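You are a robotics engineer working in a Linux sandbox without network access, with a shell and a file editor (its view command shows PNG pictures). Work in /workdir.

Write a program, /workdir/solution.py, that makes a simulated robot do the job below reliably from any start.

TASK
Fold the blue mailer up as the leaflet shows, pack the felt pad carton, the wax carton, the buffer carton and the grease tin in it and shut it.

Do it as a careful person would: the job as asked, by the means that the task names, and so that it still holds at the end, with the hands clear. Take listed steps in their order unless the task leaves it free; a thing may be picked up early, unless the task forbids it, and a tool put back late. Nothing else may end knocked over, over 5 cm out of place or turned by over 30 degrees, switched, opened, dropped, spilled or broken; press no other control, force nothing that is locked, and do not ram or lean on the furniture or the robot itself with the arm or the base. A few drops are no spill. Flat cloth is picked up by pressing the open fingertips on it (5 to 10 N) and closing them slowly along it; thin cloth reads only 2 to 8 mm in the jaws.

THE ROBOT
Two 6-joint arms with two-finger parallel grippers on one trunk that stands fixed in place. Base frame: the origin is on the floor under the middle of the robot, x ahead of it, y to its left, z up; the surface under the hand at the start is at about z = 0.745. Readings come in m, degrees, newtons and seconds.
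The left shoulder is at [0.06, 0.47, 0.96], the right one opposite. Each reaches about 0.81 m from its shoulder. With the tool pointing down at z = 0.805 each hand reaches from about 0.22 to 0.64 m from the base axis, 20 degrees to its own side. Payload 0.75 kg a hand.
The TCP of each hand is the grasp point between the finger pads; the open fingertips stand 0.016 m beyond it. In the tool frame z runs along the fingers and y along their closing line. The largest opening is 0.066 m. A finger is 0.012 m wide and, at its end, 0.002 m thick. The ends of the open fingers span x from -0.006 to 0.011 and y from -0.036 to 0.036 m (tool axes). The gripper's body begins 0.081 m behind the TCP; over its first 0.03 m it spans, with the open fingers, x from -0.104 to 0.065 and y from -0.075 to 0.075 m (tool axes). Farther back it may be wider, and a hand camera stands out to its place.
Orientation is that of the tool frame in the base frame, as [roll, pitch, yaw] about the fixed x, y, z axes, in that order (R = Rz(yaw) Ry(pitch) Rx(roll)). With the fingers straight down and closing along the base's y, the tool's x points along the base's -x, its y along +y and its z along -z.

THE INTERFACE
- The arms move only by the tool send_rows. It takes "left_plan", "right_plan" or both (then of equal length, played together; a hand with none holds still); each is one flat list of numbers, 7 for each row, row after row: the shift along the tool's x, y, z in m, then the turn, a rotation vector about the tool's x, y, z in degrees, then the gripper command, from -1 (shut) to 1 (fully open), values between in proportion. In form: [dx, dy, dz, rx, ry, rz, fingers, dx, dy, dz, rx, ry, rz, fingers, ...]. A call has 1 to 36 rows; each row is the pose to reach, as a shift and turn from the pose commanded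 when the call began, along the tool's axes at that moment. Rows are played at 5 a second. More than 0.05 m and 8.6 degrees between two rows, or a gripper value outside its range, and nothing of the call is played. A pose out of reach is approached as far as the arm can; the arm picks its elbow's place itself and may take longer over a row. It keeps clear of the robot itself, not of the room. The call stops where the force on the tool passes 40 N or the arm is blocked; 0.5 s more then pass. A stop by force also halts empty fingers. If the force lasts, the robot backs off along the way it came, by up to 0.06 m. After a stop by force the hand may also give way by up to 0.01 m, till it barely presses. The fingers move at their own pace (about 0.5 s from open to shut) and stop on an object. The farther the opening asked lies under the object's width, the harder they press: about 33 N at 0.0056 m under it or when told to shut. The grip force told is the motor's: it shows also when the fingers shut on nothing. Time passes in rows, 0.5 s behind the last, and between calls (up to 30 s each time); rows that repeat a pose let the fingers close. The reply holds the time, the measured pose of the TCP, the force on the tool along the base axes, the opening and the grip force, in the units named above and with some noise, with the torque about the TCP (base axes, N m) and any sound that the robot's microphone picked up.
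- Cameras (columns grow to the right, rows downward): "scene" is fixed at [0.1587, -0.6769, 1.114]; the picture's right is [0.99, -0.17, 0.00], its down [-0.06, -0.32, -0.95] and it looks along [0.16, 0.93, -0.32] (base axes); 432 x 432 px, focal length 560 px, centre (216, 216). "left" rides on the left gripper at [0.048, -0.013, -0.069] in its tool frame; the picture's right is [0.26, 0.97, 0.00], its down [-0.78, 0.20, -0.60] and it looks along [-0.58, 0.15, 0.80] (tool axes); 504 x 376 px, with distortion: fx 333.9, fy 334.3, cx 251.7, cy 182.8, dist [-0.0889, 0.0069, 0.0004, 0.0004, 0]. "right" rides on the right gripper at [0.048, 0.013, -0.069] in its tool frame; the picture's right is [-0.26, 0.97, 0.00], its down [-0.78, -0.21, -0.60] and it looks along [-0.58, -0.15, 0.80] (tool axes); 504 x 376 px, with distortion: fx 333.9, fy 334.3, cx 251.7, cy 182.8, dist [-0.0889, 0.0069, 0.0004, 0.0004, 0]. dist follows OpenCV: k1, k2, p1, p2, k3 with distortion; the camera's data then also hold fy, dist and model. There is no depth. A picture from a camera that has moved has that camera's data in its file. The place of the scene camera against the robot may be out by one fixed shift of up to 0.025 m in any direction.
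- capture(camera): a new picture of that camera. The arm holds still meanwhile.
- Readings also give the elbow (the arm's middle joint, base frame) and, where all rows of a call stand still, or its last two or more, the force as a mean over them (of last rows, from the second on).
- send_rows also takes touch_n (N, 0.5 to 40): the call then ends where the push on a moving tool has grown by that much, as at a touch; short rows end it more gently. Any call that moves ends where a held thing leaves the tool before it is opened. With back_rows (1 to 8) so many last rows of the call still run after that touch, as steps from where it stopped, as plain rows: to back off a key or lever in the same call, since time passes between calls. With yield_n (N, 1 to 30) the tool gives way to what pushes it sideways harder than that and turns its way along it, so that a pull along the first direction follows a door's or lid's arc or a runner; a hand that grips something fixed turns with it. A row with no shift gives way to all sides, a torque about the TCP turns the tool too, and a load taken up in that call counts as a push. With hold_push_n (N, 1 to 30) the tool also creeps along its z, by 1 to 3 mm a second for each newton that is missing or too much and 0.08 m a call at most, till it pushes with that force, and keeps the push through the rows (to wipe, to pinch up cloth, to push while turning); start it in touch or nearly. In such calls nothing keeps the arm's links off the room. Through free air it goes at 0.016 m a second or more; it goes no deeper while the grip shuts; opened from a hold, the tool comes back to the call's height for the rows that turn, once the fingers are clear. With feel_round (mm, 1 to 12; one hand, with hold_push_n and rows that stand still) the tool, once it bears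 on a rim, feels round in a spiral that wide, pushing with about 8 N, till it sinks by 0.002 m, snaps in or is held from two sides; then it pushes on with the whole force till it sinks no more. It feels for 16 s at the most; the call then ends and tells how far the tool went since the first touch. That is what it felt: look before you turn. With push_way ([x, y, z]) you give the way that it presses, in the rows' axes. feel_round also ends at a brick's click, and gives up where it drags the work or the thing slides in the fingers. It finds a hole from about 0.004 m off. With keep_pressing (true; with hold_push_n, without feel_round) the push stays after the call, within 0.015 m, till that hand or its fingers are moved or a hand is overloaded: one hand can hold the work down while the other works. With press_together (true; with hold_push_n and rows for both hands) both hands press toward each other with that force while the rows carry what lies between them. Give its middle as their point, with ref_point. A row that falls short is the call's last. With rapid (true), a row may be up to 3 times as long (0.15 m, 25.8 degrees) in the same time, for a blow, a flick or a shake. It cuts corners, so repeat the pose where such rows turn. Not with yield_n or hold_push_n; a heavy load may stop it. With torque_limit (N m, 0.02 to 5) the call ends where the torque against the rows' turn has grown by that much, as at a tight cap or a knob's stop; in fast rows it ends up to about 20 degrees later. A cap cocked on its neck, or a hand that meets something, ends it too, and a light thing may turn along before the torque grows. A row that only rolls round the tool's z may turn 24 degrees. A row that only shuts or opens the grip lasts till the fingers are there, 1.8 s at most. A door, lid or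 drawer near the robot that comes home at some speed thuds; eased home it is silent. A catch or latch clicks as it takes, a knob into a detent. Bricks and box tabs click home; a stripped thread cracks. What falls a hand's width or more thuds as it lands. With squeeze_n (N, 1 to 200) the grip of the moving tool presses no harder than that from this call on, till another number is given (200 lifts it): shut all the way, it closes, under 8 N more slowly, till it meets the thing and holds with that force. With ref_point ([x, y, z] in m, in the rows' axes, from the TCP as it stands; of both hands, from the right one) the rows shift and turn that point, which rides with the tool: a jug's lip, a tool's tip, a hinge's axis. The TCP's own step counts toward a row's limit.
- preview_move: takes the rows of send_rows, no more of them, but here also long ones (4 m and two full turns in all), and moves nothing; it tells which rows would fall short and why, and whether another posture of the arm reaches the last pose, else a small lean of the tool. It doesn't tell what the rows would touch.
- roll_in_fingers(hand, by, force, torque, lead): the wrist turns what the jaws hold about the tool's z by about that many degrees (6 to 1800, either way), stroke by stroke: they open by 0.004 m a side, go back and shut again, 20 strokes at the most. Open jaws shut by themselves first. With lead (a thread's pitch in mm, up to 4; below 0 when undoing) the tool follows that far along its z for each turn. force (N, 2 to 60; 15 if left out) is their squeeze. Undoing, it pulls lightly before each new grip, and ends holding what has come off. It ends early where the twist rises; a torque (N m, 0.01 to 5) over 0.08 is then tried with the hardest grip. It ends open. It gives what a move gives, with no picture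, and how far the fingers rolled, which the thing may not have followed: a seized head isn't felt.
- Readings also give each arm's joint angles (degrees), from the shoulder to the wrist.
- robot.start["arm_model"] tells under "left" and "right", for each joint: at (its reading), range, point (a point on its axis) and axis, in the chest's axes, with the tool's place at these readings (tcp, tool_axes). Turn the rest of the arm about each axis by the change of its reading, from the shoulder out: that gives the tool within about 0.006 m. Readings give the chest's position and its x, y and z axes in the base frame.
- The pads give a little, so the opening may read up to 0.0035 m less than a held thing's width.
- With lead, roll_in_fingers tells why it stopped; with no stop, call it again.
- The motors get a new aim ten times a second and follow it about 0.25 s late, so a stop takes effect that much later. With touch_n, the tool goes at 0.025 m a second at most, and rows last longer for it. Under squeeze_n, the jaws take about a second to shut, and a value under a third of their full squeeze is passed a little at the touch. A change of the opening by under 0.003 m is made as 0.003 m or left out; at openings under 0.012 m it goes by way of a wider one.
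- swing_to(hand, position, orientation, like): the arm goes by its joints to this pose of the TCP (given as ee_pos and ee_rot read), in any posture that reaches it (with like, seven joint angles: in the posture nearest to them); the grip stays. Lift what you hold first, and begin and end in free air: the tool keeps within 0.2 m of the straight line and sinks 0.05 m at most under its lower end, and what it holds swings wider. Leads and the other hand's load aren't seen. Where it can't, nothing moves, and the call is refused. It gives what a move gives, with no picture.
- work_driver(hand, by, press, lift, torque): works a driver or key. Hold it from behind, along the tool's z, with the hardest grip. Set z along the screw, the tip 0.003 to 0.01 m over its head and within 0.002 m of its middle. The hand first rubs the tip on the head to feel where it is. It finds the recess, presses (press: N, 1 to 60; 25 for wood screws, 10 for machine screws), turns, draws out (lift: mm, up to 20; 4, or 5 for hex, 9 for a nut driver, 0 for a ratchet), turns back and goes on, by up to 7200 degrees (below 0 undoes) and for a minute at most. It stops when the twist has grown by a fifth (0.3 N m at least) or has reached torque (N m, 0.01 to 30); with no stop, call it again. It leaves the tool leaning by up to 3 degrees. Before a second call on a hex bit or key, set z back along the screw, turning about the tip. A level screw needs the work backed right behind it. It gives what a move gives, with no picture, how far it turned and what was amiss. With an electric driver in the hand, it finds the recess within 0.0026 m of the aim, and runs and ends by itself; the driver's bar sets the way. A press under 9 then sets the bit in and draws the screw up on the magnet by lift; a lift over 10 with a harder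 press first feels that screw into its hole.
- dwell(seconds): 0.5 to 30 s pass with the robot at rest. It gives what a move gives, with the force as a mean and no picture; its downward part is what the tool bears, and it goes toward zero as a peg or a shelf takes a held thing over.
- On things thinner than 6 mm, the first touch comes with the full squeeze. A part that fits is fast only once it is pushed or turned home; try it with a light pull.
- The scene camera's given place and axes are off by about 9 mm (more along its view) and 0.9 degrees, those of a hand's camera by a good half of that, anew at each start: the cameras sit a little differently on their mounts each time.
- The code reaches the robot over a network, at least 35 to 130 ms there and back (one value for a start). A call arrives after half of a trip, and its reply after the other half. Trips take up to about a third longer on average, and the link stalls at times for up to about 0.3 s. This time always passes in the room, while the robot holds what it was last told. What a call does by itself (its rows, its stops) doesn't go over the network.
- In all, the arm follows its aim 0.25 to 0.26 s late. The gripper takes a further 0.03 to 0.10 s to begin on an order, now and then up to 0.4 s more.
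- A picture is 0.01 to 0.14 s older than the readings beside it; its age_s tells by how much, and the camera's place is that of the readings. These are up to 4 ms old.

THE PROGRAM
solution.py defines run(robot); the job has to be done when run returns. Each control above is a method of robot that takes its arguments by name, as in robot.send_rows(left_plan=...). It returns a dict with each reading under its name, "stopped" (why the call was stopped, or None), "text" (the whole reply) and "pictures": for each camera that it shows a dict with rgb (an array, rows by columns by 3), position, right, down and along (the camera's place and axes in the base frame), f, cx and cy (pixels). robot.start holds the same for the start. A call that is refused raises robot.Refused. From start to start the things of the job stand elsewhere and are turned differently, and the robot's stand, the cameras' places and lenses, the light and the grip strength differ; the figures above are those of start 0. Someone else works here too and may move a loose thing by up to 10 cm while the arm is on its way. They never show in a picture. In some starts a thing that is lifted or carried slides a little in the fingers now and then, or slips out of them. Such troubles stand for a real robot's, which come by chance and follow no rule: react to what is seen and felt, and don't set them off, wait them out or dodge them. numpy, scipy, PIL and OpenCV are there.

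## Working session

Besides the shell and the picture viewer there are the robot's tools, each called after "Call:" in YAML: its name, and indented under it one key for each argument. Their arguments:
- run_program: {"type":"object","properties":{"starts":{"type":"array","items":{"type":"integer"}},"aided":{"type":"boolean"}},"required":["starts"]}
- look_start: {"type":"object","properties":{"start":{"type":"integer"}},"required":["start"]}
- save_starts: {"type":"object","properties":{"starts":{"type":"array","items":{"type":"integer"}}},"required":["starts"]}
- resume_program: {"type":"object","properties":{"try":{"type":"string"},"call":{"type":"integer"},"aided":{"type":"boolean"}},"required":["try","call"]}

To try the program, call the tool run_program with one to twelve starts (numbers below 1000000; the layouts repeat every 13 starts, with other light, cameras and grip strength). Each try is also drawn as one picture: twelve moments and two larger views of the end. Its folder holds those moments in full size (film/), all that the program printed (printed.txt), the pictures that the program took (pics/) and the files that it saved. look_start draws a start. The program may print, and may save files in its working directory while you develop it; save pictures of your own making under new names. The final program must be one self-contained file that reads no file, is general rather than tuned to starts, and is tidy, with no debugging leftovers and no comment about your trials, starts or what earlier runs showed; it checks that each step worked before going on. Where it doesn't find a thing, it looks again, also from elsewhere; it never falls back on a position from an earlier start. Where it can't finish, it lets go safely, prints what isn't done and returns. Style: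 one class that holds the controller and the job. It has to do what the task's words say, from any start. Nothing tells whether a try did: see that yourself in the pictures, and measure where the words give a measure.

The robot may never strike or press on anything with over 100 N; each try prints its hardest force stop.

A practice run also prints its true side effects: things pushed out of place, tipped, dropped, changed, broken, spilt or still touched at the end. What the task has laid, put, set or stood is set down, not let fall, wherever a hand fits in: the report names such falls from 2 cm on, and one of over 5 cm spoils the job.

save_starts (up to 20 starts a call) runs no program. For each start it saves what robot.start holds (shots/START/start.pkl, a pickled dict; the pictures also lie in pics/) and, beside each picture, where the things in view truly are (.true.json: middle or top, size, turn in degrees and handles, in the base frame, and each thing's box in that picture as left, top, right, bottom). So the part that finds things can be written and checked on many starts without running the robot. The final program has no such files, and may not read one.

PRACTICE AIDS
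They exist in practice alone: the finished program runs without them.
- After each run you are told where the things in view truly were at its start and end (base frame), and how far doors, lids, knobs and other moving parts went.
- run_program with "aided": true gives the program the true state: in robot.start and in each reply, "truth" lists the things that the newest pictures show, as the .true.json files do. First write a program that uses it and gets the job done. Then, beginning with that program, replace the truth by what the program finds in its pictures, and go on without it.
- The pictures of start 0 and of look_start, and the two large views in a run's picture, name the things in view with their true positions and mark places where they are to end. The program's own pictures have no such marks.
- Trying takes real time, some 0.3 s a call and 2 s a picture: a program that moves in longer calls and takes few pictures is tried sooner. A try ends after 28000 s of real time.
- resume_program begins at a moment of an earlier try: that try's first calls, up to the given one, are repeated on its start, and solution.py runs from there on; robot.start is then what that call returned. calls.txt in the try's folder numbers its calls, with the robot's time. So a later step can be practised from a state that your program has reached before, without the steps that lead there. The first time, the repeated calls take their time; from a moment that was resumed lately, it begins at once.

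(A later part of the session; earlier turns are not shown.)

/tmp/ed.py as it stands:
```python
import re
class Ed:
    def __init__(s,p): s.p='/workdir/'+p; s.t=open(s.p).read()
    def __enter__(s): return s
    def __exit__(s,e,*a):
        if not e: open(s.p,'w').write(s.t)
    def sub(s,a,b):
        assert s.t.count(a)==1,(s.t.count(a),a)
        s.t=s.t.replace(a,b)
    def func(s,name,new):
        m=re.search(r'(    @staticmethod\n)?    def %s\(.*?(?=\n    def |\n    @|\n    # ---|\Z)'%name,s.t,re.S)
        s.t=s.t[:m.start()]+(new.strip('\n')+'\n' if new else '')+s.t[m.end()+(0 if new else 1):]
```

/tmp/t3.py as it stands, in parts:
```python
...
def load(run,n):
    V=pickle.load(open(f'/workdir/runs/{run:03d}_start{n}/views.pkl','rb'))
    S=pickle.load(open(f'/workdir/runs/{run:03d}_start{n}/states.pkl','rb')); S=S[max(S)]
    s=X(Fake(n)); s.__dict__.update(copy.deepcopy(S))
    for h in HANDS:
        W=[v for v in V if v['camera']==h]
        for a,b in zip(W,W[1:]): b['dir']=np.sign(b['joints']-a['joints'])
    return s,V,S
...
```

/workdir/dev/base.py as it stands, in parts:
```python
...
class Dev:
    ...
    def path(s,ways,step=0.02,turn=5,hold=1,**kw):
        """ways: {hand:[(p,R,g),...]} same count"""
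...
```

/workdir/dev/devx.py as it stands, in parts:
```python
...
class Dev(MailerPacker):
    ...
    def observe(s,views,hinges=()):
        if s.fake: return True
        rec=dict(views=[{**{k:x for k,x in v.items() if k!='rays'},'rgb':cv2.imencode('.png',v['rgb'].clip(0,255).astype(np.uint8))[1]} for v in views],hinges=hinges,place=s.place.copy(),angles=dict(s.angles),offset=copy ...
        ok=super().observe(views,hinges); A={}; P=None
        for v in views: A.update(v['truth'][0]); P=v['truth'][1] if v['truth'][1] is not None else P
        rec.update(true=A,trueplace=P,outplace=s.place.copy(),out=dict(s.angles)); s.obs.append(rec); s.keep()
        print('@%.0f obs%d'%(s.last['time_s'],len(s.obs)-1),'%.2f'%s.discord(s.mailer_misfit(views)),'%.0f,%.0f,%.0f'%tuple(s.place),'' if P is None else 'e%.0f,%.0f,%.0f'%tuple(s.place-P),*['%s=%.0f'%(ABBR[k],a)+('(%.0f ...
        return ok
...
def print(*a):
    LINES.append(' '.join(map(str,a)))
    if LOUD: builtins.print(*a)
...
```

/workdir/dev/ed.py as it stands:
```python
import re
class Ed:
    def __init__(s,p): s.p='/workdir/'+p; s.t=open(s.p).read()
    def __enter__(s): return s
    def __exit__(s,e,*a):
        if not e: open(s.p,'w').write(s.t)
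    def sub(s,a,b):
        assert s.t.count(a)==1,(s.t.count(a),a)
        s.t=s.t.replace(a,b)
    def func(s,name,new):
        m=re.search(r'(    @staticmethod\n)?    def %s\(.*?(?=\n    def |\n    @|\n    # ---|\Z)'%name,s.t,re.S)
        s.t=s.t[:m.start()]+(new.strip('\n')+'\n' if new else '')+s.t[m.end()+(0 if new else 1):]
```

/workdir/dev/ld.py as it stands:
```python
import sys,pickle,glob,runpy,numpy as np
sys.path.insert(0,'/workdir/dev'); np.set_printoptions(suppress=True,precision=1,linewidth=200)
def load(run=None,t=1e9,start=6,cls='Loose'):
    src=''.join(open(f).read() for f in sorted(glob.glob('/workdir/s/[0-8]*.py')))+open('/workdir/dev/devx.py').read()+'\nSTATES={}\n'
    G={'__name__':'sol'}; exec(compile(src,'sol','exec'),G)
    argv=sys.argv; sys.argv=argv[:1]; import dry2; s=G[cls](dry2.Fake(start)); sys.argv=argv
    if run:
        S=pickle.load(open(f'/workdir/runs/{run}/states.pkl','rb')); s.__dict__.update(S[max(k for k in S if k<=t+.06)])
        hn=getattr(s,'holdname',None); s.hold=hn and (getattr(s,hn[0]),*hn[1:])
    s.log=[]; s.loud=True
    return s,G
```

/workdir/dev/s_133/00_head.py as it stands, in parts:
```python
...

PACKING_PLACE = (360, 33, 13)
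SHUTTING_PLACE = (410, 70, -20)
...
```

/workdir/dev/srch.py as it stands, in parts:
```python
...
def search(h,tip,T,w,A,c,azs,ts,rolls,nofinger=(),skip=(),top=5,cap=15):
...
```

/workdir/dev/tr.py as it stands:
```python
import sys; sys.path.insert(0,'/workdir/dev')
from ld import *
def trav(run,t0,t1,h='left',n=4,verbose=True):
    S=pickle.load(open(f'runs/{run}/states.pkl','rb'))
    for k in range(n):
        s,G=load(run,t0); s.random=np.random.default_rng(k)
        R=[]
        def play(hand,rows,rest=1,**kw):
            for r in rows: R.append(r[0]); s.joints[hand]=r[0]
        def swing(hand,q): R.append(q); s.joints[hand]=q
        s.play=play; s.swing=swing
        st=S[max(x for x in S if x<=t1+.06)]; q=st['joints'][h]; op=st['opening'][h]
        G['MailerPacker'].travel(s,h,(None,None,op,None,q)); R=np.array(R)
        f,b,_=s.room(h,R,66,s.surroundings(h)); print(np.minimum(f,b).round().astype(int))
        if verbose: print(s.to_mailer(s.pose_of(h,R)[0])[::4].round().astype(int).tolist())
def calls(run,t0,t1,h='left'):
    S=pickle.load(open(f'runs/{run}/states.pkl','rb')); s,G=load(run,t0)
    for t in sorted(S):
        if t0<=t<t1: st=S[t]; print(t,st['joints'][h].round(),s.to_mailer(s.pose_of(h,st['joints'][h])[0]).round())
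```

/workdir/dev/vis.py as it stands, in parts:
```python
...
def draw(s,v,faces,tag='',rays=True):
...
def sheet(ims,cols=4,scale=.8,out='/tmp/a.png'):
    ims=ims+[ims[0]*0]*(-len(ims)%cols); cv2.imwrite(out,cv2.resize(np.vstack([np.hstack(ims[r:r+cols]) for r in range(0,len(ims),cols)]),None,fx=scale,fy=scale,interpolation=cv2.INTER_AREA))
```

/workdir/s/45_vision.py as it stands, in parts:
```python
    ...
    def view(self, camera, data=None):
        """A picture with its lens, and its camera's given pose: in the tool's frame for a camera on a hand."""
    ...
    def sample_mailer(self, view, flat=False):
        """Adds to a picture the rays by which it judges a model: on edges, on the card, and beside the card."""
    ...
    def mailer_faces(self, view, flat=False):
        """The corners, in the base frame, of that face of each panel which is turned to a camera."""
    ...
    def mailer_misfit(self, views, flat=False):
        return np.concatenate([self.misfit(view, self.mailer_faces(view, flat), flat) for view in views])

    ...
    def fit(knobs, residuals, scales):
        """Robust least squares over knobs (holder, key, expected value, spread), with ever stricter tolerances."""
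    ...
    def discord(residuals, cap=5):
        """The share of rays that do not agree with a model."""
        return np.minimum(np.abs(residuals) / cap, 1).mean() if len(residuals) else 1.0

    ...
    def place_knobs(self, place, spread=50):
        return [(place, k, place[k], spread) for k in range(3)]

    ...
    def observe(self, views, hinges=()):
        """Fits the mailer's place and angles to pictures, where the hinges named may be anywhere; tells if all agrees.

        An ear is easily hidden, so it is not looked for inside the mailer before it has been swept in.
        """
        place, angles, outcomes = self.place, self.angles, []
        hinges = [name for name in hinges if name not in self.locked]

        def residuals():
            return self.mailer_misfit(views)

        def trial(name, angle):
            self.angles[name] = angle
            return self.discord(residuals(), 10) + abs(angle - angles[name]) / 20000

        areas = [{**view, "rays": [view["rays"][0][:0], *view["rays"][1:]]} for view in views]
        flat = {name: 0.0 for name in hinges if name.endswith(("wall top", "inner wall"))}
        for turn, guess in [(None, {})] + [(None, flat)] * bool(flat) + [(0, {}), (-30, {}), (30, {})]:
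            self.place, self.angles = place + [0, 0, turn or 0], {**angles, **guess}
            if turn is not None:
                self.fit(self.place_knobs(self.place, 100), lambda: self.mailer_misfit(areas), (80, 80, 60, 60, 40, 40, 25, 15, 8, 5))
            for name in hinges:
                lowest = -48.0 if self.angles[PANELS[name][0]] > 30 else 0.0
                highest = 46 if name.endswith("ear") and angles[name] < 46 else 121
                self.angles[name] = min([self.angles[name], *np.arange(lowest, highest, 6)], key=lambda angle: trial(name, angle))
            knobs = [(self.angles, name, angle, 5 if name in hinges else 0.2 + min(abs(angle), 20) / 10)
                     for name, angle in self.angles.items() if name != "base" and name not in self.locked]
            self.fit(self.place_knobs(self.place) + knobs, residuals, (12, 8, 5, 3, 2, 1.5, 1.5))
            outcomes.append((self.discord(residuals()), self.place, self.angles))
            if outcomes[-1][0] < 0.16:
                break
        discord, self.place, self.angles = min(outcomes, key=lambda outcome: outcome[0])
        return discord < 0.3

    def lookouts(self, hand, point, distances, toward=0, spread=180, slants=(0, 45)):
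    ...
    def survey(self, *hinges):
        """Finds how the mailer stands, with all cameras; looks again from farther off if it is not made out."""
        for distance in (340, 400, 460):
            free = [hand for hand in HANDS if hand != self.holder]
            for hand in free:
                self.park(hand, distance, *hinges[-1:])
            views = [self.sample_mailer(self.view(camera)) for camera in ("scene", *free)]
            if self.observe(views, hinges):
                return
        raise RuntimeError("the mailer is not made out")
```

```bash
cd /workdir; cat dev/vis.py | cut -c1-220 | head -30; sed -n 1,95p s/45_vision.py
```

```text
import sys,pickle,glob,time,json,runpy,numpy as np,cv2
sys.path.insert(0,'/workdir/dev')
src=''.join(open(f).read() for f in sorted(glob.glob('/workdir/s/[0-8]*.py')))+open('/workdir/dev/devx.py').read()+'\nSTATE=""\n'
exec(compile(src,'core','exec'),globals())
class Fake:
    def __init__(s,n): s.start=pickle.load(open(f'/workdir/shots/{n}/start.pkl','rb'))
def true_things(n):
    T={}
    for f in glob.glob(f'/workdir/shots/{n}/pics/*.true.json'):
        for t in json.load(open(f))['things']: T[t['name']]=t
    return T
def draw(s,v,faces,tag='',rays=True):
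    im=np.ascontiguousarray(v['rgb'][...,::-1].clip(0,255).astype(np.uint8)); p,R=s.camera_pose(v)
    px=lambda c:cv2.projectPoints(np.ascontiguousarray(c),np.zeros(3),np.zeros(3),v['lens'],v['dist'])[0][:,0]
    if rays and 'rays' in v:
        for r,c in zip(v['rays'],((0,255,255),(255,255,255),(0,120,0))):
            if len(r):
                for x,y in px(r): im[int(round(y))%im.shape[0],int(round(x))%im.shape[1]]=c
    for f in faces:
        c=(np.vstack([np.linspace(a,b,6) for a,b in zip(f,np.roll(f,-1,0))])-p)@R
        ok=(c[:,2]>10)&(np.hypot(c[:,0],c[:,1])<1.3*c[:,2]); q=px(c)
        for i in range(len(q)-1):
            if ok[i] and ok[i+1]: cv2.line(im,tuple(np.int32(q[i]*16)),tuple(np.int32(q[i+1]*16)),(0,0,255),1,cv2.LINE_AA,4)
    if im.shape[1]!=504: im=np.pad(cv2.resize(im,(376,376),interpolation=cv2.INTER_AREA),((0,0),(64,64),(0,0)))
    cv2.putText(im,tag,(4,18),0,.55,(0,255,255),2); return im
def sheet(ims,cols=4,scale=.8,out='/tmp/a.png'):
    ims=ims+[ims[0]*0]*(-len(ims)%cols); cv2.imwrite(out,cv2.resize(np.vstack([np.hstack(ims[r:r+cols]) for r in range(0,len(ims),cols)]),None,fx=scale,fy=scale,interpolation=cv2.INTER_AREA))
    # ---- seeing ----

    def view(self, camera, data=None):
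        """A picture with its lens, and its camera's given pose: in the tool's frame for a camera on a hand."""
        data = data or self.robot.capture(camera=camera)["pictures"][camera]
        position, axes = np.array(data["position"]) * 1000, np.c_[data["right"], data["down"], data["along"]]
        if camera in HANDS:
            origin, frame = self.read_pose(camera)
            position, axes = (position - origin) @ frame, frame.T @ axes
        rgb = cv2.GaussianBlur(data["rgb"].astype("f"), (0, 0), 1.0)
        if camera not in self.balance:
            self.find_balance(camera, rgb)
        return dict(camera=camera, pose=(position, axes), joints=self.read_joints(camera) if camera in HANDS else None,
                    rgb=rgb * self.balance.get(camera, np.float32(1)), dist=np.array(data.get("dist", [0.0] * 5)),
                    lens=np.array([[data["f"], 0, data["cx"]], [0, data.get("fy", data["f"]), data["cy"]], [0, 0, 1]]))

    @staticmethod
    def grow(mask, by):
        """A mask widened by so many pixels, or narrowed where that is below 0."""
        disc = cv2.getStructuringElement(cv2.MORPH_ELLIPSE, (2 * abs(by) + 1,) * 2)
        return (cv2.dilate if by > 0 else cv2.erode)(mask.astype(np.uint8), disc) > 0

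    @staticmethod
    def largest(mask, share=1.0):
        """The patches of a mask that have at least a share of the largest one's area."""
        _, labels, stats, _ = cv2.connectedComponentsWithStats(mask.astype(np.uint8))
        areas = np.r_[0, stats[1:, cv2.CC_STAT_AREA]]
        return mask & (areas >= share * areas.max())[labels]

    def find_balance(self, camera, rgb):
        """Finds a camera's white balance from the table round the blank, if the picture shows enough of it."""
        bright, coolness = rgb.max(2) > 70, np.log((rgb[..., 2] + 4) / (rgb[..., 0] + 4))
        wood = np.percentile(coolness[bright], 15)
        blank = self.largest(bright & (coolness > wood + 0.95))
        table = self.grow(blank, 20) & ~self.grow(blank, 5) & bright & (coolness < wood + 0.3)
        if blank.sum() > 2500 and table.sum() > 800:
            colour = np.median(rgb[table], 0)
            self.balance[camera] = (TABLE_TINT * colour[1] / colour).astype("f")

    def camera_pose(self, view):
        position, axes = view["pose"]
        error = self.mount[view["camera"]]
        position, axes = position + error[:3], axes @ Rotation.from_rotvec(error[3:], degrees=True).as_matrix()
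        if view["joints"] is None:
            return position, axes
        origin, frame = self.pose_of(view["camera"], view["joints"])
        return origin + frame @ position, frame @ axes

    def rays(self, view, mask, most=None):
        """The directions, in the camera's frame, of the pixels of a mask, or of a sample of them."""
        pixels = np.argwhere(mask)[:, ::-1].astype(float)
        pixels = np.vstack([self.random.permutation(pixels)[:most] if most else pixels, [0, 0]])
        rays = np.c_[cv2.undistortPoints(pixels[:, None], view["lens"], view["dist"])[:, 0], np.ones(len(pixels))][:-1]
        return rays / np.linalg.norm(rays, axis=1)[:, None]

    def land(self, view, rays, height):
        """Where rays meet the level plane at a height over the table."""
        position, axes = self.camera_pose(view)
        rays = rays @ axes.T
        return position[:2] + rays[:, :2] * ((TABLE + height - position[2]) / np.minimum(rays[:, 2], -1e-3))[:, None]

    def sort_pixels(self, view):
        """Masks of the blue card, of bare wood, and of the pixels near anything else, such as the robot."""
        red, _, blue = np.moveaxis(view["rgb"], 2, 0)
        card, wood = blue - 1.5 * red > 10, (red - 1.2 * blue > 6) & (red > 65)
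        return card, wood, self.grow(self.grow(~card & ~wood, -3), 7)

    def sample_mailer(self, view, flat=False):
        """Adds to a picture the rays by which it judges a model: on edges, on the card, and beside the card."""
        card, wood, foreign = self.sort_pixels(view)
        card = self.largest(card, 0.25)
        red, _, blue = np.moveaxis(view["rgb"], 2, 0)
        layers = np.dstack([(blue - red) / 2 + 128, 0 * red if flat else 70 * np.log(blue / 8 + 1)])
        edges = cv2.Canny(layers.clip(0, 255).astype(np.uint8), 20, 40, L2gradient=True) > 0
        edges &= self.grow(card, 3) & ~foreign & (self.grow(self.grow(wood, -5), 9) | (not flat))
        edges[:3] = edges[-3:] = edges[:, :3] = edges[:, -3:] = False
        beside = self.grow(self.grow(wood, -4) & self.grow(card, 45), 2)
        view["rays"] = [self.rays(view, mask, most) for mask, most in ((edges, 600), (self.grow(card, -2), 300), (beside, 300))]
        return view

    def mailer_faces(self, view, flat=False):
        """The corners, in the base frame, of that face of each panel which is turned to a camera."""
        if flat:
            return [self.to_base(np.c_[outline, [CARD] * len(outline)], view.get("place"))
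                    for outline in [*self.outlines.values(), *STRIPS]]
        eye, faces = self.to_mailer(self.camera_pose(view)[0]), []
        for name, (turn, shift) in self.fold(self.angles).items():
            height = CARD * ((eye - shift) @ turn[:, 2] > CARD / 2)
            faces.append(self.outlines[name] @ turn[:, :2].T + height * turn[:, 2] + shift)
        return np.split(self.to_base(np.vstack(faces)), np.cumsum([len(face) for face in faces])[:-1])

    def misfit(self, view, faces, solid=False):
        """By how many pixels each of a picture's rays is at odds with convex faces; if solid, with their outline."""
        position, axes = self.camera_pose(view)
        corners = (np.vstack(faces) - position) @ axes
```

```bash
cd /workdir; cat > /tmp/q.py <<'E'
exec(open('/workdir/dev/vis.py').read())
import tr
run='134_start110'; O=pickle.load(open(f'runs/{run}/obs.pkl','rb')); ims=[]
for i in (1,4,7):
    o=O[i]; s,G=tr.load(run,o['views'][0]['t']); s.fake=False
    s.offset,s.mount,s.stand,s.place,s.angles=copy.deepcopy((o['offset'],o['mount'],o['stand'],o['outplace'],o['out']))
    V=[s.sample_mailer({**v,'rgb':cv2.imdecode(v['rgb'],1).astype('f')}) for v in o['views']]
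    print(o['place'].round(),o['outplace'].round(),o['trueplace'],{k:round(a,1) for k,a in o['out'].items() if abs(a)>1})
    ims+=[draw(s,v,s.mailer_faces(v),'%d %.2f'%(i,s.discord(s.mailer_misfit([v])))) for v in V]
    s.place=o['trueplace']; print('true',[round(s.discord(s.mailer_misfit([v])),2) for v in V])
sheet(ims,3,.9)
E
python3 /tmp/q.py
```

```text
[358. 342.  27.] [337. 297.  26.] [373. 238.  30.] {}
true [np.float64(0.07), np.float64(0.13), np.float64(0.1)]
[343. 288.  29.] [342. 289.  29.] [373. 238.  30.] {}
true [np.float64(0.07), np.float64(0.11), np.float64(0.11)]
[354. 264.  30.] [380. 211.  35.] [386. 211.  31.] {}
true [np.float64(0.07), np.float64(0.09), np.float64(0.08)]
```

View /tmp/a.png

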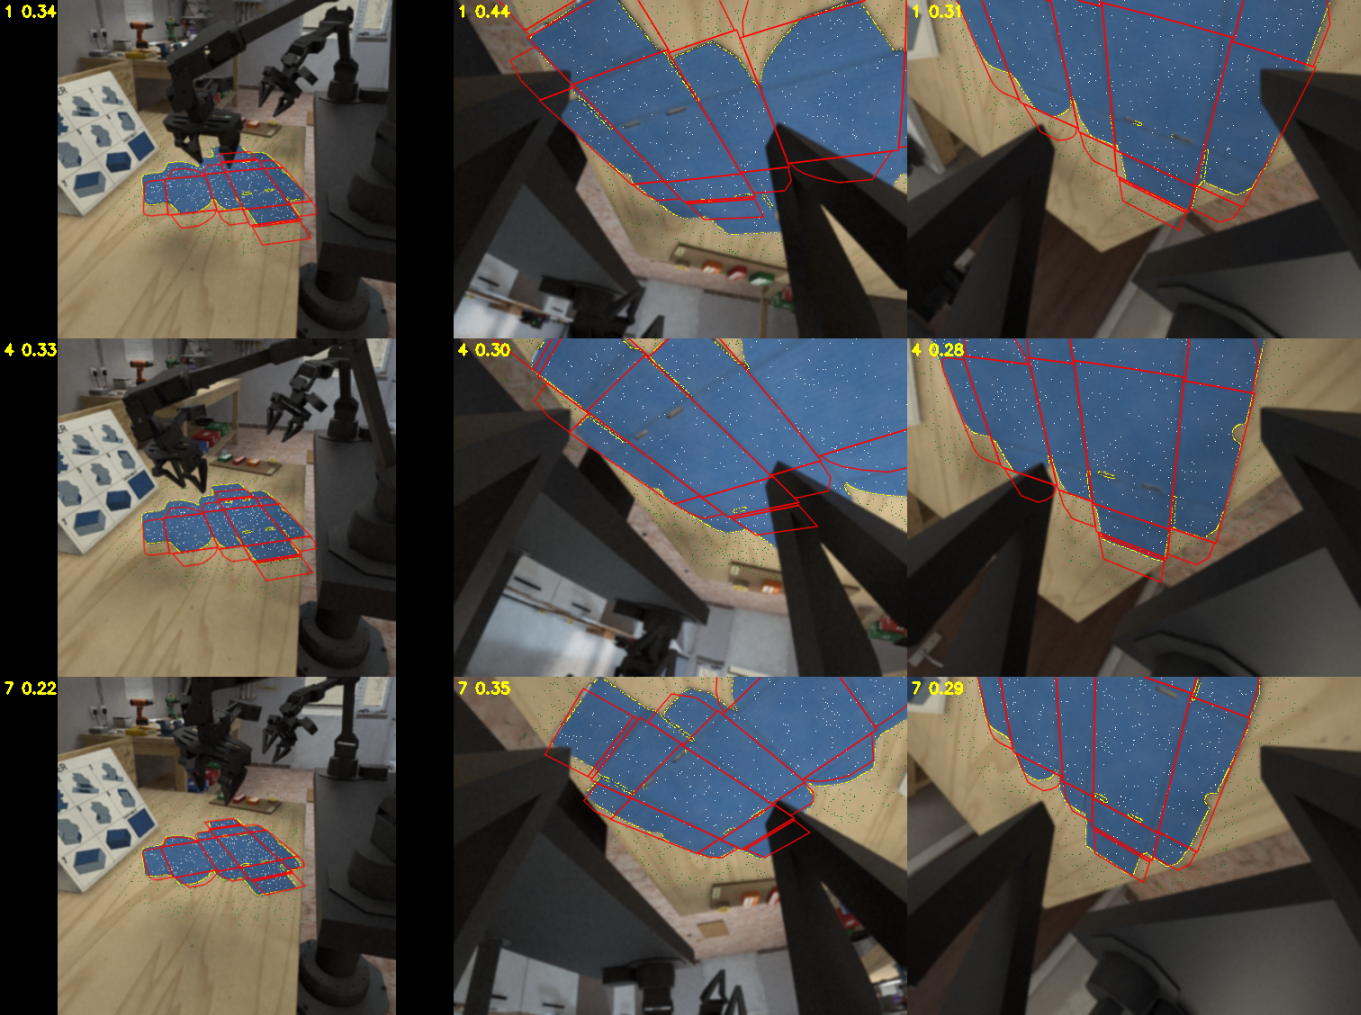

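```bash
cd /workdir; cp s/45_vision.py /tmp/45_old.py; cat > /tmp/e.py <<'E'
import sys; sys.path.insert(0,'dev')
from ed import Ed
with Ed('s/45_vision.py') as e:
    e.sub('''        areas = [{**view, "rays": [view["rays"][0][:0], *view["rays"][1:]]} for view in views]
''','''        def overlap(spot):
            self.place = spot
            return self.discord(self.mailer_misfit(areas))

        areas = [{**view, "rays": [view["rays"][0][:0], *view["rays"][1:]]} for view in views]
''')
    e.sub('''                self.fit(self.place_knobs(self.place, 100), lambda: self.mailer_misfit(areas), (80, 80, 60, 60, 40, 40, 25, 15, 8, 5))
''','''                for stride in (60, 25, 10):
                    self.place = min(self.place + stride * SEARCH, key=overlap)
                self.fit(self.place_knobs(self.place, 100), lambda: self.mailer_misfit(areas), (40, 40, 25, 15, 8, 5))
''')
with Ed('s/00_head.py') as e:
    e.sub('''PACKING_PLACE =''','''# The steps in x, y and heading at which a mailer that is not where it was expected is looked for.
SEARCH = np.array([(x, y, turn) for x in range(-2, 3) for y in range(-2, 3) for turn in (-0.15, 0, 0.15)])

PACKING_PLACE =''')
E
python3 /tmp/e.py; cat > dev/far.py <<'E'
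import sys,time; sys.path.insert(0,'/workdir/dev')
from tr import *
import copy,cv2
old=sys.argv[1]=='old'; rng=np.random.default_rng(0); res=[]; t0=time.time()
for run in ('134_start110','134_start105','134_start106','134_start61'):
    O=pickle.load(open(f'runs/{run}/obs.pkl','rb'))
    for i in list(range(0,len(O),5))+([1,4] if '110' in run else []):
        o=O[i]
        if o['trueplace'] is None: continue
        s,G=load(run,o['views'][0]['t']+4); s.fake=False
        if old: src=open('/tmp/45_old.py').read(); exec('class O:\n'+src,G); f=G['O'].observe
        else: f=G['MailerPacker'].observe
        s.offset,s.mount,s.stand,s.angles=copy.deepcopy((o['offset'],o['mount'],o['stand'],o['out']))
        a=rng.uniform(0,6.28); r=rng.uniform(50,125); s.place=o['trueplace']+[r*np.cos(a),r*np.sin(a),rng.uniform(-25,25)]
        V=[s.sample_mailer({**v,'rgb':cv2.imdecode(v['rgb'],1).astype('f')}) for v in o['views']]
        ok=f(s,V,()); e=s.place-o['trueplace']; good=np.hypot(*e[:2])<12 and abs(e[2])<3.5; res.append((good,ok))
        if not good: print(run,i,len(V),'ok' if ok else 'no','%.2f'%s.discord(s.mailer_misfit(V)),e.round(),flush=True)
res=np.array(res); print('good',res[:,0].sum(),'of',len(res),'false accept',(~res[:,0]&res[:,1]).sum(),'%.1f s each'%((time.time()-t0)/len(res)))
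E
export OMP_NUM_THREADS=1 OPENBLAS_NUM_THREADS=1; (python3 dev/far.py old > /tmp/o1 2>&1 & python3 dev/far.py new > /tmp/o2 2>&1; wait); cat /tmp/o1 /tmp/o2
```

```text
134_start110 10 3 no 0.49 [-68. -38.  26.]
134_start110 25 2 ok 0.26 [16.  6.  8.]
134_start110 55 3 ok 0.24 [-0. -4.  4.]
134_start110 60 2 no 0.40 [-9. 14. 19.]
134_start110 65 2 no 0.38 [-10.  19. -19.]
134_start110 4 3 no 0.31 [-29.  50.  -2.]
134_start105 20 3 no 0.45 [23. 30. -8.]
134_start105 30 2 no 0.33 [-13.  19.   3.]
134_start105 35 2 no 0.39 [-28.  45.   6.]
134_start105 60 2 no 0.32 [16.  1. 10.]
134_start105 65 2 no 0.45 [ 33. -43.  -6.]
134_start106 25 2 no 0.34 [  4. -55.   5.]
134_start106 35 2 ok 0.25 [16. 10.  1.]
134_start106 50 2 ok 0.24 [ 5. 10.  6.]
134_start106 60 2 no 0.37 [ 12.  42. -27.]
134_start61 35 2 ok 0.25 [3. 8. 6.]
134_start61 40 2 no 0.37 [-12.  27.  -8.]
134_start61 45 2 no 0.39 [ -8. -17. -15.]
134_start61 55 2 no 0.43 [ 13.  26. -43.]
134_start61 60 3 no 0.37 [14.  1. 13.]
134_start61 70 2 ok 0.26 [ -4. -10.  -6.]
good 41 of 62 false accept 6 1.3 s each
134_start110 60 2 ok 0.21 [1. 2. 5.]
134_start110 70 2 ok 0.29 [17. 77.  7.]
134_start106 60 2 no 0.36 [ 17.  33. -20.]
134_start61 45 2 no 0.31 [-3. -1.  8.]
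134_start61 55 2 ok 0.24 [-2.  0. -4.]
good 57 of 62 false accept 3 1.6 s each
```

```bash
cd /workdir; cp s/45_vision.py /tmp/45_old.py; cat > /tmp/e.py <<'E'
import sys; sys.path.insert(0,'dev')
from ed import Ed
with Ed('s/45_vision.py') as e:
    e.sub('''        def overlap(spot):
            self.place = spot
            return self.discord(self.mailer_misfit(areas))
''','''        def search(pictures, strides):
            for stride in strides:
                spots = self.place + stride * SEARCH
                self.place = spots[np.argmin([self.discord(self.mailer_misfit(pictures), 8) for self.place in spots])]
''')
    e.sub('''                for stride in (60, 25, 10):
                    self.place = min(self.place + stride * SEARCH, key=overlap)
                self.fit(self.place_knobs(self.place, 100), lambda: self.mailer_misfit(areas), (40, 40, 25, 15, 8, 5))
''','''                search(areas, (60, 25))
                self.fit(self.place_knobs(self.place, 100), lambda: self.mailer_misfit(areas), (40, 40, 25, 15, 8, 5))
                search(views, (8,))
''')
with Ed('s/00_head.py') as e:
    e.sub("(-0.15, 0, 0.15)","(-0.3, 0, 0.3)")
E
python3 /tmp/e.py; sed -i 's/default_rng(0)/default_rng(int(sys.argv[2]))/' dev/far.py; cp s/00_head.py /tmp/h.py
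export OMP_NUM_THREADS=1 OPENBLAS_NUM_THREADS=1; (python3 dev/far.py new 0 > /tmp/o1 2>&1 & python3 dev/far.py new 1 > /tmp/o2 2>&1; wait); cat /tmp/o1 /tmp/o2
```

```text
134_start110 70 2 ok 0.28 [14. 48.  3.]
134_start106 60 2 no 0.30 [ 0. -1. 13.]
134_start61 45 2 ok 0.30 [ 1. -1.  6.]
good 59 of 62 false accept 2 1.6 s each
134_start110 60 2 ok 0.25 [-13.   1.  -9.]
134_start110 65 2 ok 0.25 [-8.  2.  9.]
134_start110 70 2 ok 0.29 [16. 49.  1.]
134_start106 60 2 no 0.32 [ 17.  -4. -15.]
134_start61 45 2 no 0.30 [-21.  -7. -11.]
good 57 of 62 false accept 3 1.6 s each
```

```bash
cd /workdir; cat runs/134_*/trace.txt runs/131_*/trace.txt | grep -E "^@[0-9]+ obs" | awk '{h[int($3*50)]++} END{for(k in h) print k/50, h[k]}' | sort -n | tr '\n' ';'; echo; grep -E "^@[0-9]+ obs[0-9]+ 0\.(19|[2-9])" runs/134_*/trace.txt runs/131_*/trace.txt | cut -c6-150; grep -n "observe(" s/*.py dev/devx.py
```

```text
0.02 2;0.04 33;0.06 107;0.08 322;0.1 304;0.12 131;0.14 81;0.16 34;0.18 12;0.2 4;0.22 1;0.24 1;0.26 1;0.28 3;0.3 1;0.32 2;0.34 3;0.48 2;0.52 1;
134_start107/trace.txt:@1175 obs49 0.21 354,38,14 e12,0,0 fw=93(90)
134_start107/trace.txt:@1224 obs51 0.19 354,38,14 e12,0,0
134_start107/trace.txt:@1268 obs53 0.20 356,40,14 e13,0,0
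134_start107/trace.txt:@1300 obs55 0.19 352,42,14 e9,2,0
134_start107/trace.txt:@1307 obs56 0.22 350,42,14 e8,2,0
134_start107/trace.txt:@1378 obs61 0.19 411,65,-19 e11,1,1 lid=1 flap=80
134_start110/trace.txt:@172 obs1 0.35 337,297,26 e-36,59,-4
134_start110/trace.txt:@178 obs2 0.31 343,288,30 e-30,50,-0
134_start110/trace.txt:@185 obs3 0.33 343,288,29 e-30,50,-1
134_start110/trace.txt:@203 obs4 0.28 342,289,29 e-31,51,-1
134_start110/trace.txt:@233 obs5 0.34 350,269,29 e-36,58,-2
134_start110/trace.txt:@240 obs6 0.32 354,264,30 e-32,53,-1
134_start110/trace.txt:@246 obs7 0.29 380,211,35 e-6,-0,4
134_start110/trace.txt:@725 obs25 0.19 411,166,-0 e0,0,-0 bw=74 rfe=22(-10) rbe=-1(-10)
134_start61/trace.txt:@1049 obs45 0.27 430,63,27 e-1,1,-0 bw=81(88) low=45 lwt=58(61) liw=4(1)
134_start61/trace.txt:@1333 obs58 0.21 347,39,13 e-4,1,-1
134_start61/trace.txt:@1530 obs71 0.19 416,78,-19 e-2,2,-0
134_start77/trace.txt:@1339 obs56 0.34 346,45,14 e1,0,-0 fw=87(91)
134_start77/trace.txt:@1341 obs57 0.29 346,47,14 e1,2,-0 fw=86(91)
131_start52/trace.txt:@417 obs8 0.48 360,156,8 e-36,4,11 rbe=19(-10)
131_start65/trace.txt:@417 obs7 0.53 376,135,-10 e-65,-2,-9 bw=68?
131_start65/trace.txt:@424 obs8 0.21 443,135,-0 e2,-2,1 bw=75?
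131_start77/trace.txt:@452 obs8 0.48 410,204,9 e-26,60,5 bw=76(69) rbe=9(-10)
131_start77/trace.txt:@1420 obs56 0.24 348,45,14 e1,0,0
s/45_vision.py:160:    def observe(self, views, hinges=()):
s/45_vision.py:273:            if self.observe(views, hinges):
s/50_job.py:9:        self.observe([self.sample_mailer(self.view(camera)) for camera in ("scene", self.other(hand))])
dev/devx.py:36:    def observe(s,views,hinges=()):
dev/devx.py:39:        ok=super().observe(views,hinges); A={}; P=None
```

```bash
cd /workdir; cat > dev/ov.py <<'E'
exec(open('/workdir/dev/vis.py').read())
import tr
ims=[]; args=sys.argv[1:]
for run,i in zip(args[::2],args[1::2]):
    i=int(i); o=pickle.load(open(f'runs/{run}/obs.pkl','rb'))[i]; s,G=tr.load(run,o['views'][0]['t']); s.fake=False
    s.offset,s.mount,s.stand,s.place,s.angles=copy.deepcopy((o['offset'],o['mount'],o['stand'],o['outplace'],o['out']))
    V=[s.sample_mailer({**v,'rgb':cv2.imdecode(v['rgb'],1).astype('f')}) for v in o['views']]
    print(o['place'].round(),o['outplace'].round(),o['trueplace'],{G['ABBR'][k]:(round(a),o['true'].get(k)) for k,a in o['out'].items() if k not in s.locked and k!='base'})
    ims+=[draw(s,v,s.mailer_faces(v),'%d %.2f'%(i,s.discord(s.mailer_misfit([v])))) for v in V]+[np.zeros((376,504,3),np.uint8)]*(3-len(V))
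sheet(ims,3,1)
E
python3 dev/ov.py 134_start107 56 134_start77 56 134_start61 45
```

```text
[354.  42.  14.] [350.  42.  14.] [342.  40.  14.] {'fw': (92, 89.7), 'bw': (89, 89.4), 'lid': (0, 0.0), 'flap': (0, 0.0), 'lw': (1, 1.2), 'rw': (0, -1.4)}
[348.  43.  14.] [346.  45.  14.] [345.  45.  14.] {'fw': (87, 91.2), 'bw': (91, 90.1), 'lid': (0, -0.1), 'flap': (0, 0.0), 'lw': (1, 1.1), 'rw': (0, -1.4)}
[429.  63.  27.] [430.  63.  27.] [431.  62.  27.] {'fw': (89, 89.8), 'bw': (81, 88.3), 'lid': (0, -0.7), 'flap': (0, None), 'lfe': (87, 88.2), 'lbe': (84, 84.6), 'lw': (1, None), 'low': (45, 44.0), 'lwt': (58, 60.9), 'liw': (4, 0.6), 'rw': (0, 1.2)}
```

View /tmp/a.png

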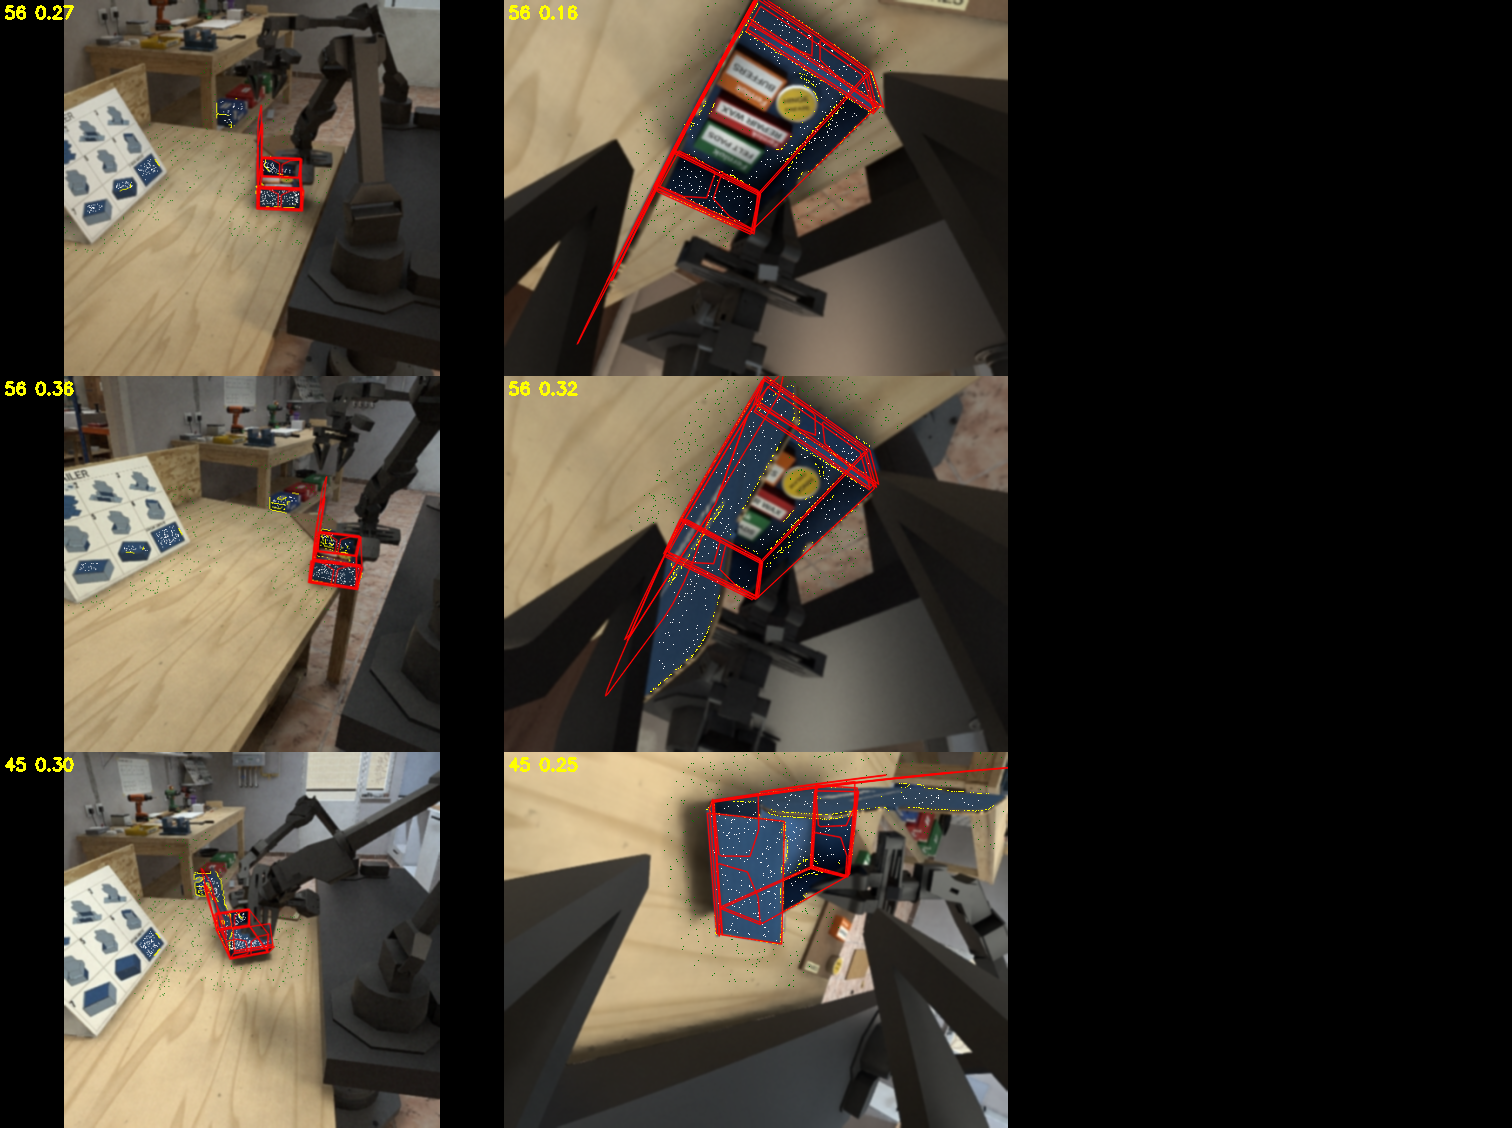

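```bash
cd /workdir; cat > /tmp/e.py <<'E'
import sys; sys.path.insert(0,'dev')
from ed import Ed
with Ed('s/45_vision.py') as e:
    e.sub("where the hinges named may be anywhere; tells if all agrees.","where the hinges named may be anywhere; returns the discord.")
    e.sub("        return discord < 0.3\n","        return discord\n")
    e.sub("        for distance in (340, 400, 460):","        for distance, tolerated in ((340, 0.22), (400, 0.27), (460, 0.33)):")
    e.sub("            if self.observe(views, hinges):","            if self.observe(views, hinges) < tolerated:")
    e.sub('''                spots = self.place + stride * SEARCH
                self.place = spots[np.argmin([self.discord(self.mailer_misfit(pictures), 8) for self.place in spots])]
''','''                self.place = min(self.place + stride * SEARCH, key=lambda spot: discord_at(spot, pictures))
''')
    e.sub('''        def search(pictures, strides):''','''        def discord_at(spot, pictures):
            self.place = spot
            return self.discord(self.mailer_misfit(pictures), 8)

        def search(pictures, strides):''')
with Ed('dev/devx.py') as e:
    e.sub("        if s.fake: return True\n        rec=","        if s.fake: return 0.0\n        rec=")
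E
python3 /tmp/e.py; sed -n '/def observe/,/def lookouts/p' s/45_vision.py; cat > /tmp/q.py <<'E'
import sys,time,re; sys.path.insert(0,'dev')
from tr import *
import copy,cv2
for run in sys.argv[1:]:
    O=pickle.load(open(f'runs/{run}/obs.pkl','rb')); D={int(i):float(d) for i,d in re.findall(r'obs(\d+) (0\.\d+)',open(f'runs/{run}/trace.txt').read())}
    for i,o in enumerate(O):
        if D[i]<.16 or o['trueplace'] is None: continue
        s,G=load(run,o['views'][-1]['t']); s.fake=False
        s.offset,s.mount,s.stand,s.place,s.angles=copy.deepcopy((o['offset'],o['mount'],o['stand'],o['place'],o['angles']))
        V=[s.sample_mailer({**v,'rgb':cv2.imdecode(v['rgb'],1).astype('f')}) for v in o['views']]
        d=G['MailerPacker'].observe(s,V,o['hinges']); n=s.place-o['trueplace']; w=o['outplace']-o['trueplace']
        if np.abs(n-w).max()>2.5 or max([0]+[abs(s.angles[h]-o['out'][h]) for h in o['hinges']])>6: print(run,i,'%.2f<-%.2f'%(d,D[i]),n.round(),'<-',w.round(),*['%s %.0f<-%.0f(%s)'%(G['ABBR'][h],s.angles[h],o['out'][h],o['true'].get(h)) for h in o['hinges']],flush=True)
E
export OMP_NUM_THREADS=1 OPENBLAS_NUM_THREADS=1; (python3 /tmp/q.py $(cd runs; ls -d 134_*) > /tmp/o1 2>&1 & python3 /tmp/q.py $(cd runs; ls -d 131_*) 133_start57 133_start63 133_start78 > /tmp/o2 2>&1; wait); cat /tmp/o1 /tmp/o2
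```

```text
    def observe(self, views, hinges=()):
        """Fits the mailer's place and angles to pictures, where the hinges named may be anywhere; returns the discord.

        An ear is easily hidden, so it is not looked for inside the mailer before it has been swept in.
        """
        place, angles, outcomes = self.place, self.angles, []
        hinges = [name for name in hinges if name not in self.locked]

        def residuals():
            return self.mailer_misfit(views)

        def trial(name, angle):
            self.angles[name] = angle
            return self.discord(residuals(), 10) + abs(angle - angles[name]) / 20000

        def discord_at(spot, pictures):
            self.place = spot
            return self.discord(self.mailer_misfit(pictures), 8)

        def search(pictures, strides):
            for stride in strides:
                self.place = min(self.place + stride * SEARCH, key=lambda spot: discord_at(spot, pictures))

        areas = [{**view, "rays": [view["rays"][0][:0], *view["rays"][1:]]} for view in views]
        flat = {name: 0.0 for name in hinges if name.endswith(("wall top", "inner wall"))}
        for turn, guess in [(None, {})] + [(None, flat)] * bool(flat) + [(0, {}), (-30, {}), (30, {})]:
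            self.place, self.angles = place + [0, 0, turn or 0], {**angles, **guess}
            if turn is not None:
                search(areas, (60, 25))
                self.fit(self.place_knobs(self.place, 100), lambda: self.mailer_misfit(areas), (40, 40, 25, 15, 8, 5))
                search(views, (8,))
            for name in hinges:
                lowest = -48.0 if self.angles[PANELS[name][0]] > 30 else 0.0
                highest = 46 if name.endswith("ear") and angles[name] < 46 else 121
                self.angles[name] = min([self.angles[name], *np.arange(lowest, highest, 6)], key=lambda angle: trial(name, angle))
            knobs = [(self.angles, name, angle, 5 if name in hinges else 0.2 + min(abs(angle), 20) / 10)
                     for name, angle in self.angles.items() if name != "base" and name not in self.locked]
            self.fit(self.place_knobs(self.place) + knobs, residuals, (12, 8, 5, 3, 2, 1.5, 1.5))
            outcomes.append((self.discord(residuals()), self.place, self.angles))
            if outcomes[-1][0] < 0.16:
                break
        discord, self.place, self.angles = min(outcomes, key=lambda outcome: outcome[0])
        return discord

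    def lookouts(self, hand, point, distances, toward=0, spread=180, slants=(0, 45)):
134_start107 43 0.19<-0.18 [ 7.  1. -2.] <- [10.  2. -1.] low 44<-45(44.0) lwt 69<-66(None) liw -4<--5(None)
134_start108 40 0.18<-0.16 [-1. -2.  1.] <- [-1. -1.  0.] bw 89<-89(88.1) low 25<-28(None) lwt 65<-56(None) liw -1<-2(None)
134_start110 1 0.06<-0.35 [-1.  1.  0.] <- [-36.  59.  -4.]
134_start110 2 0.07<-0.31 [-1.  1.  0.] <- [-30.  50.  -0.]
134_start110 3 0.08<-0.33 [-1.  1.  0.] <- [-30.  50.  -1.]
134_start110 4 0.07<-0.28 [-2.  1.  0.] <- [-31.  51.  -1.]
134_start110 5 0.07<-0.34 [-1.  1.  0.] <- [-36.  58.  -2.]
134_start110 6 0.07<-0.32 [-1.  1.  0.] <- [-32.  53.  -1.]
134_start110 7 0.07<-0.29 [-1.  1.  0.] <- [-6. -0.  4.]
134_start110 25 0.12<-0.19 [-2.  3. -0.] <- [ 0.  0. -0.] bw 75<-74(74.8)
134_start61 44 0.16<-0.18 [ 0. -1.  0.] <- [ 0. -0.  0.] bw 88<-79(88.2) low 26<-27(None) lwt 58<-57(None) liw 3<-2(None)
131_start52 8 0.10<-0.48 [ 3. -4. -1.] <- [-36.   4.  11.]
131_start65 7 0.12<-0.53 [ 4. -4. -0.] <- [-65.  -2.  -9.]
131_start77 8 0.12<-0.48 [ 2. -3. -0.] <- [-26.  60.   5.]
131_start77 36 0.17<-0.17 [ 3. -5. -1.] <- [ 4. -8. -0.]
133_start63 10 0.10<-0.33 [4. 8. 0.] <- [-2.  8.  5.]
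133_start63 68 0.17<-0.17 [ 6. 11.  0.] <- [ 6. 11. -0.] lid -0<-1(-1.0) rw 87<-76(None)
```

```bash
cd /workdir; cat dev/final.py; python3 dev/final.py; wc -l solution.py; grep -n -E "note|show\(|open\(|pickle|truth|TODO|start [0-9]" solution.py; python3 -m pyflakes solution.py 2>&1 | head; awk 'length>130' solution.py | wc -l; rm -rf dev/s_135; cp -r s dev/s_135; cp solution.py dev/clean_135.py
```

```text
import glob,re
src=''.join(open(f).read() for f in sorted(glob.glob('/workdir/s/[0-8]*.py')))
src=re.sub(r'(?m)^ *self\.(show|note\w*)\(.*\)\n','',src)
src=src.replace('    def note(self, *what):\n        pass\n','')
src=re.sub(r'\n{3,}(?=    )','\n\n',src).rstrip()+'\n\n\ndef run(robot):\n    MailerPacker(robot).run()\n'
compile(src,'s','exec'); open('/workdir/solution.py','w').write(src); print(src.count('\n'),'lines')
1764 lines
1764 solution.py
293:        """Keeps the robot's reply to a move, and notes a click that was heard."""
python3.13: No module named pyflakes
7
```

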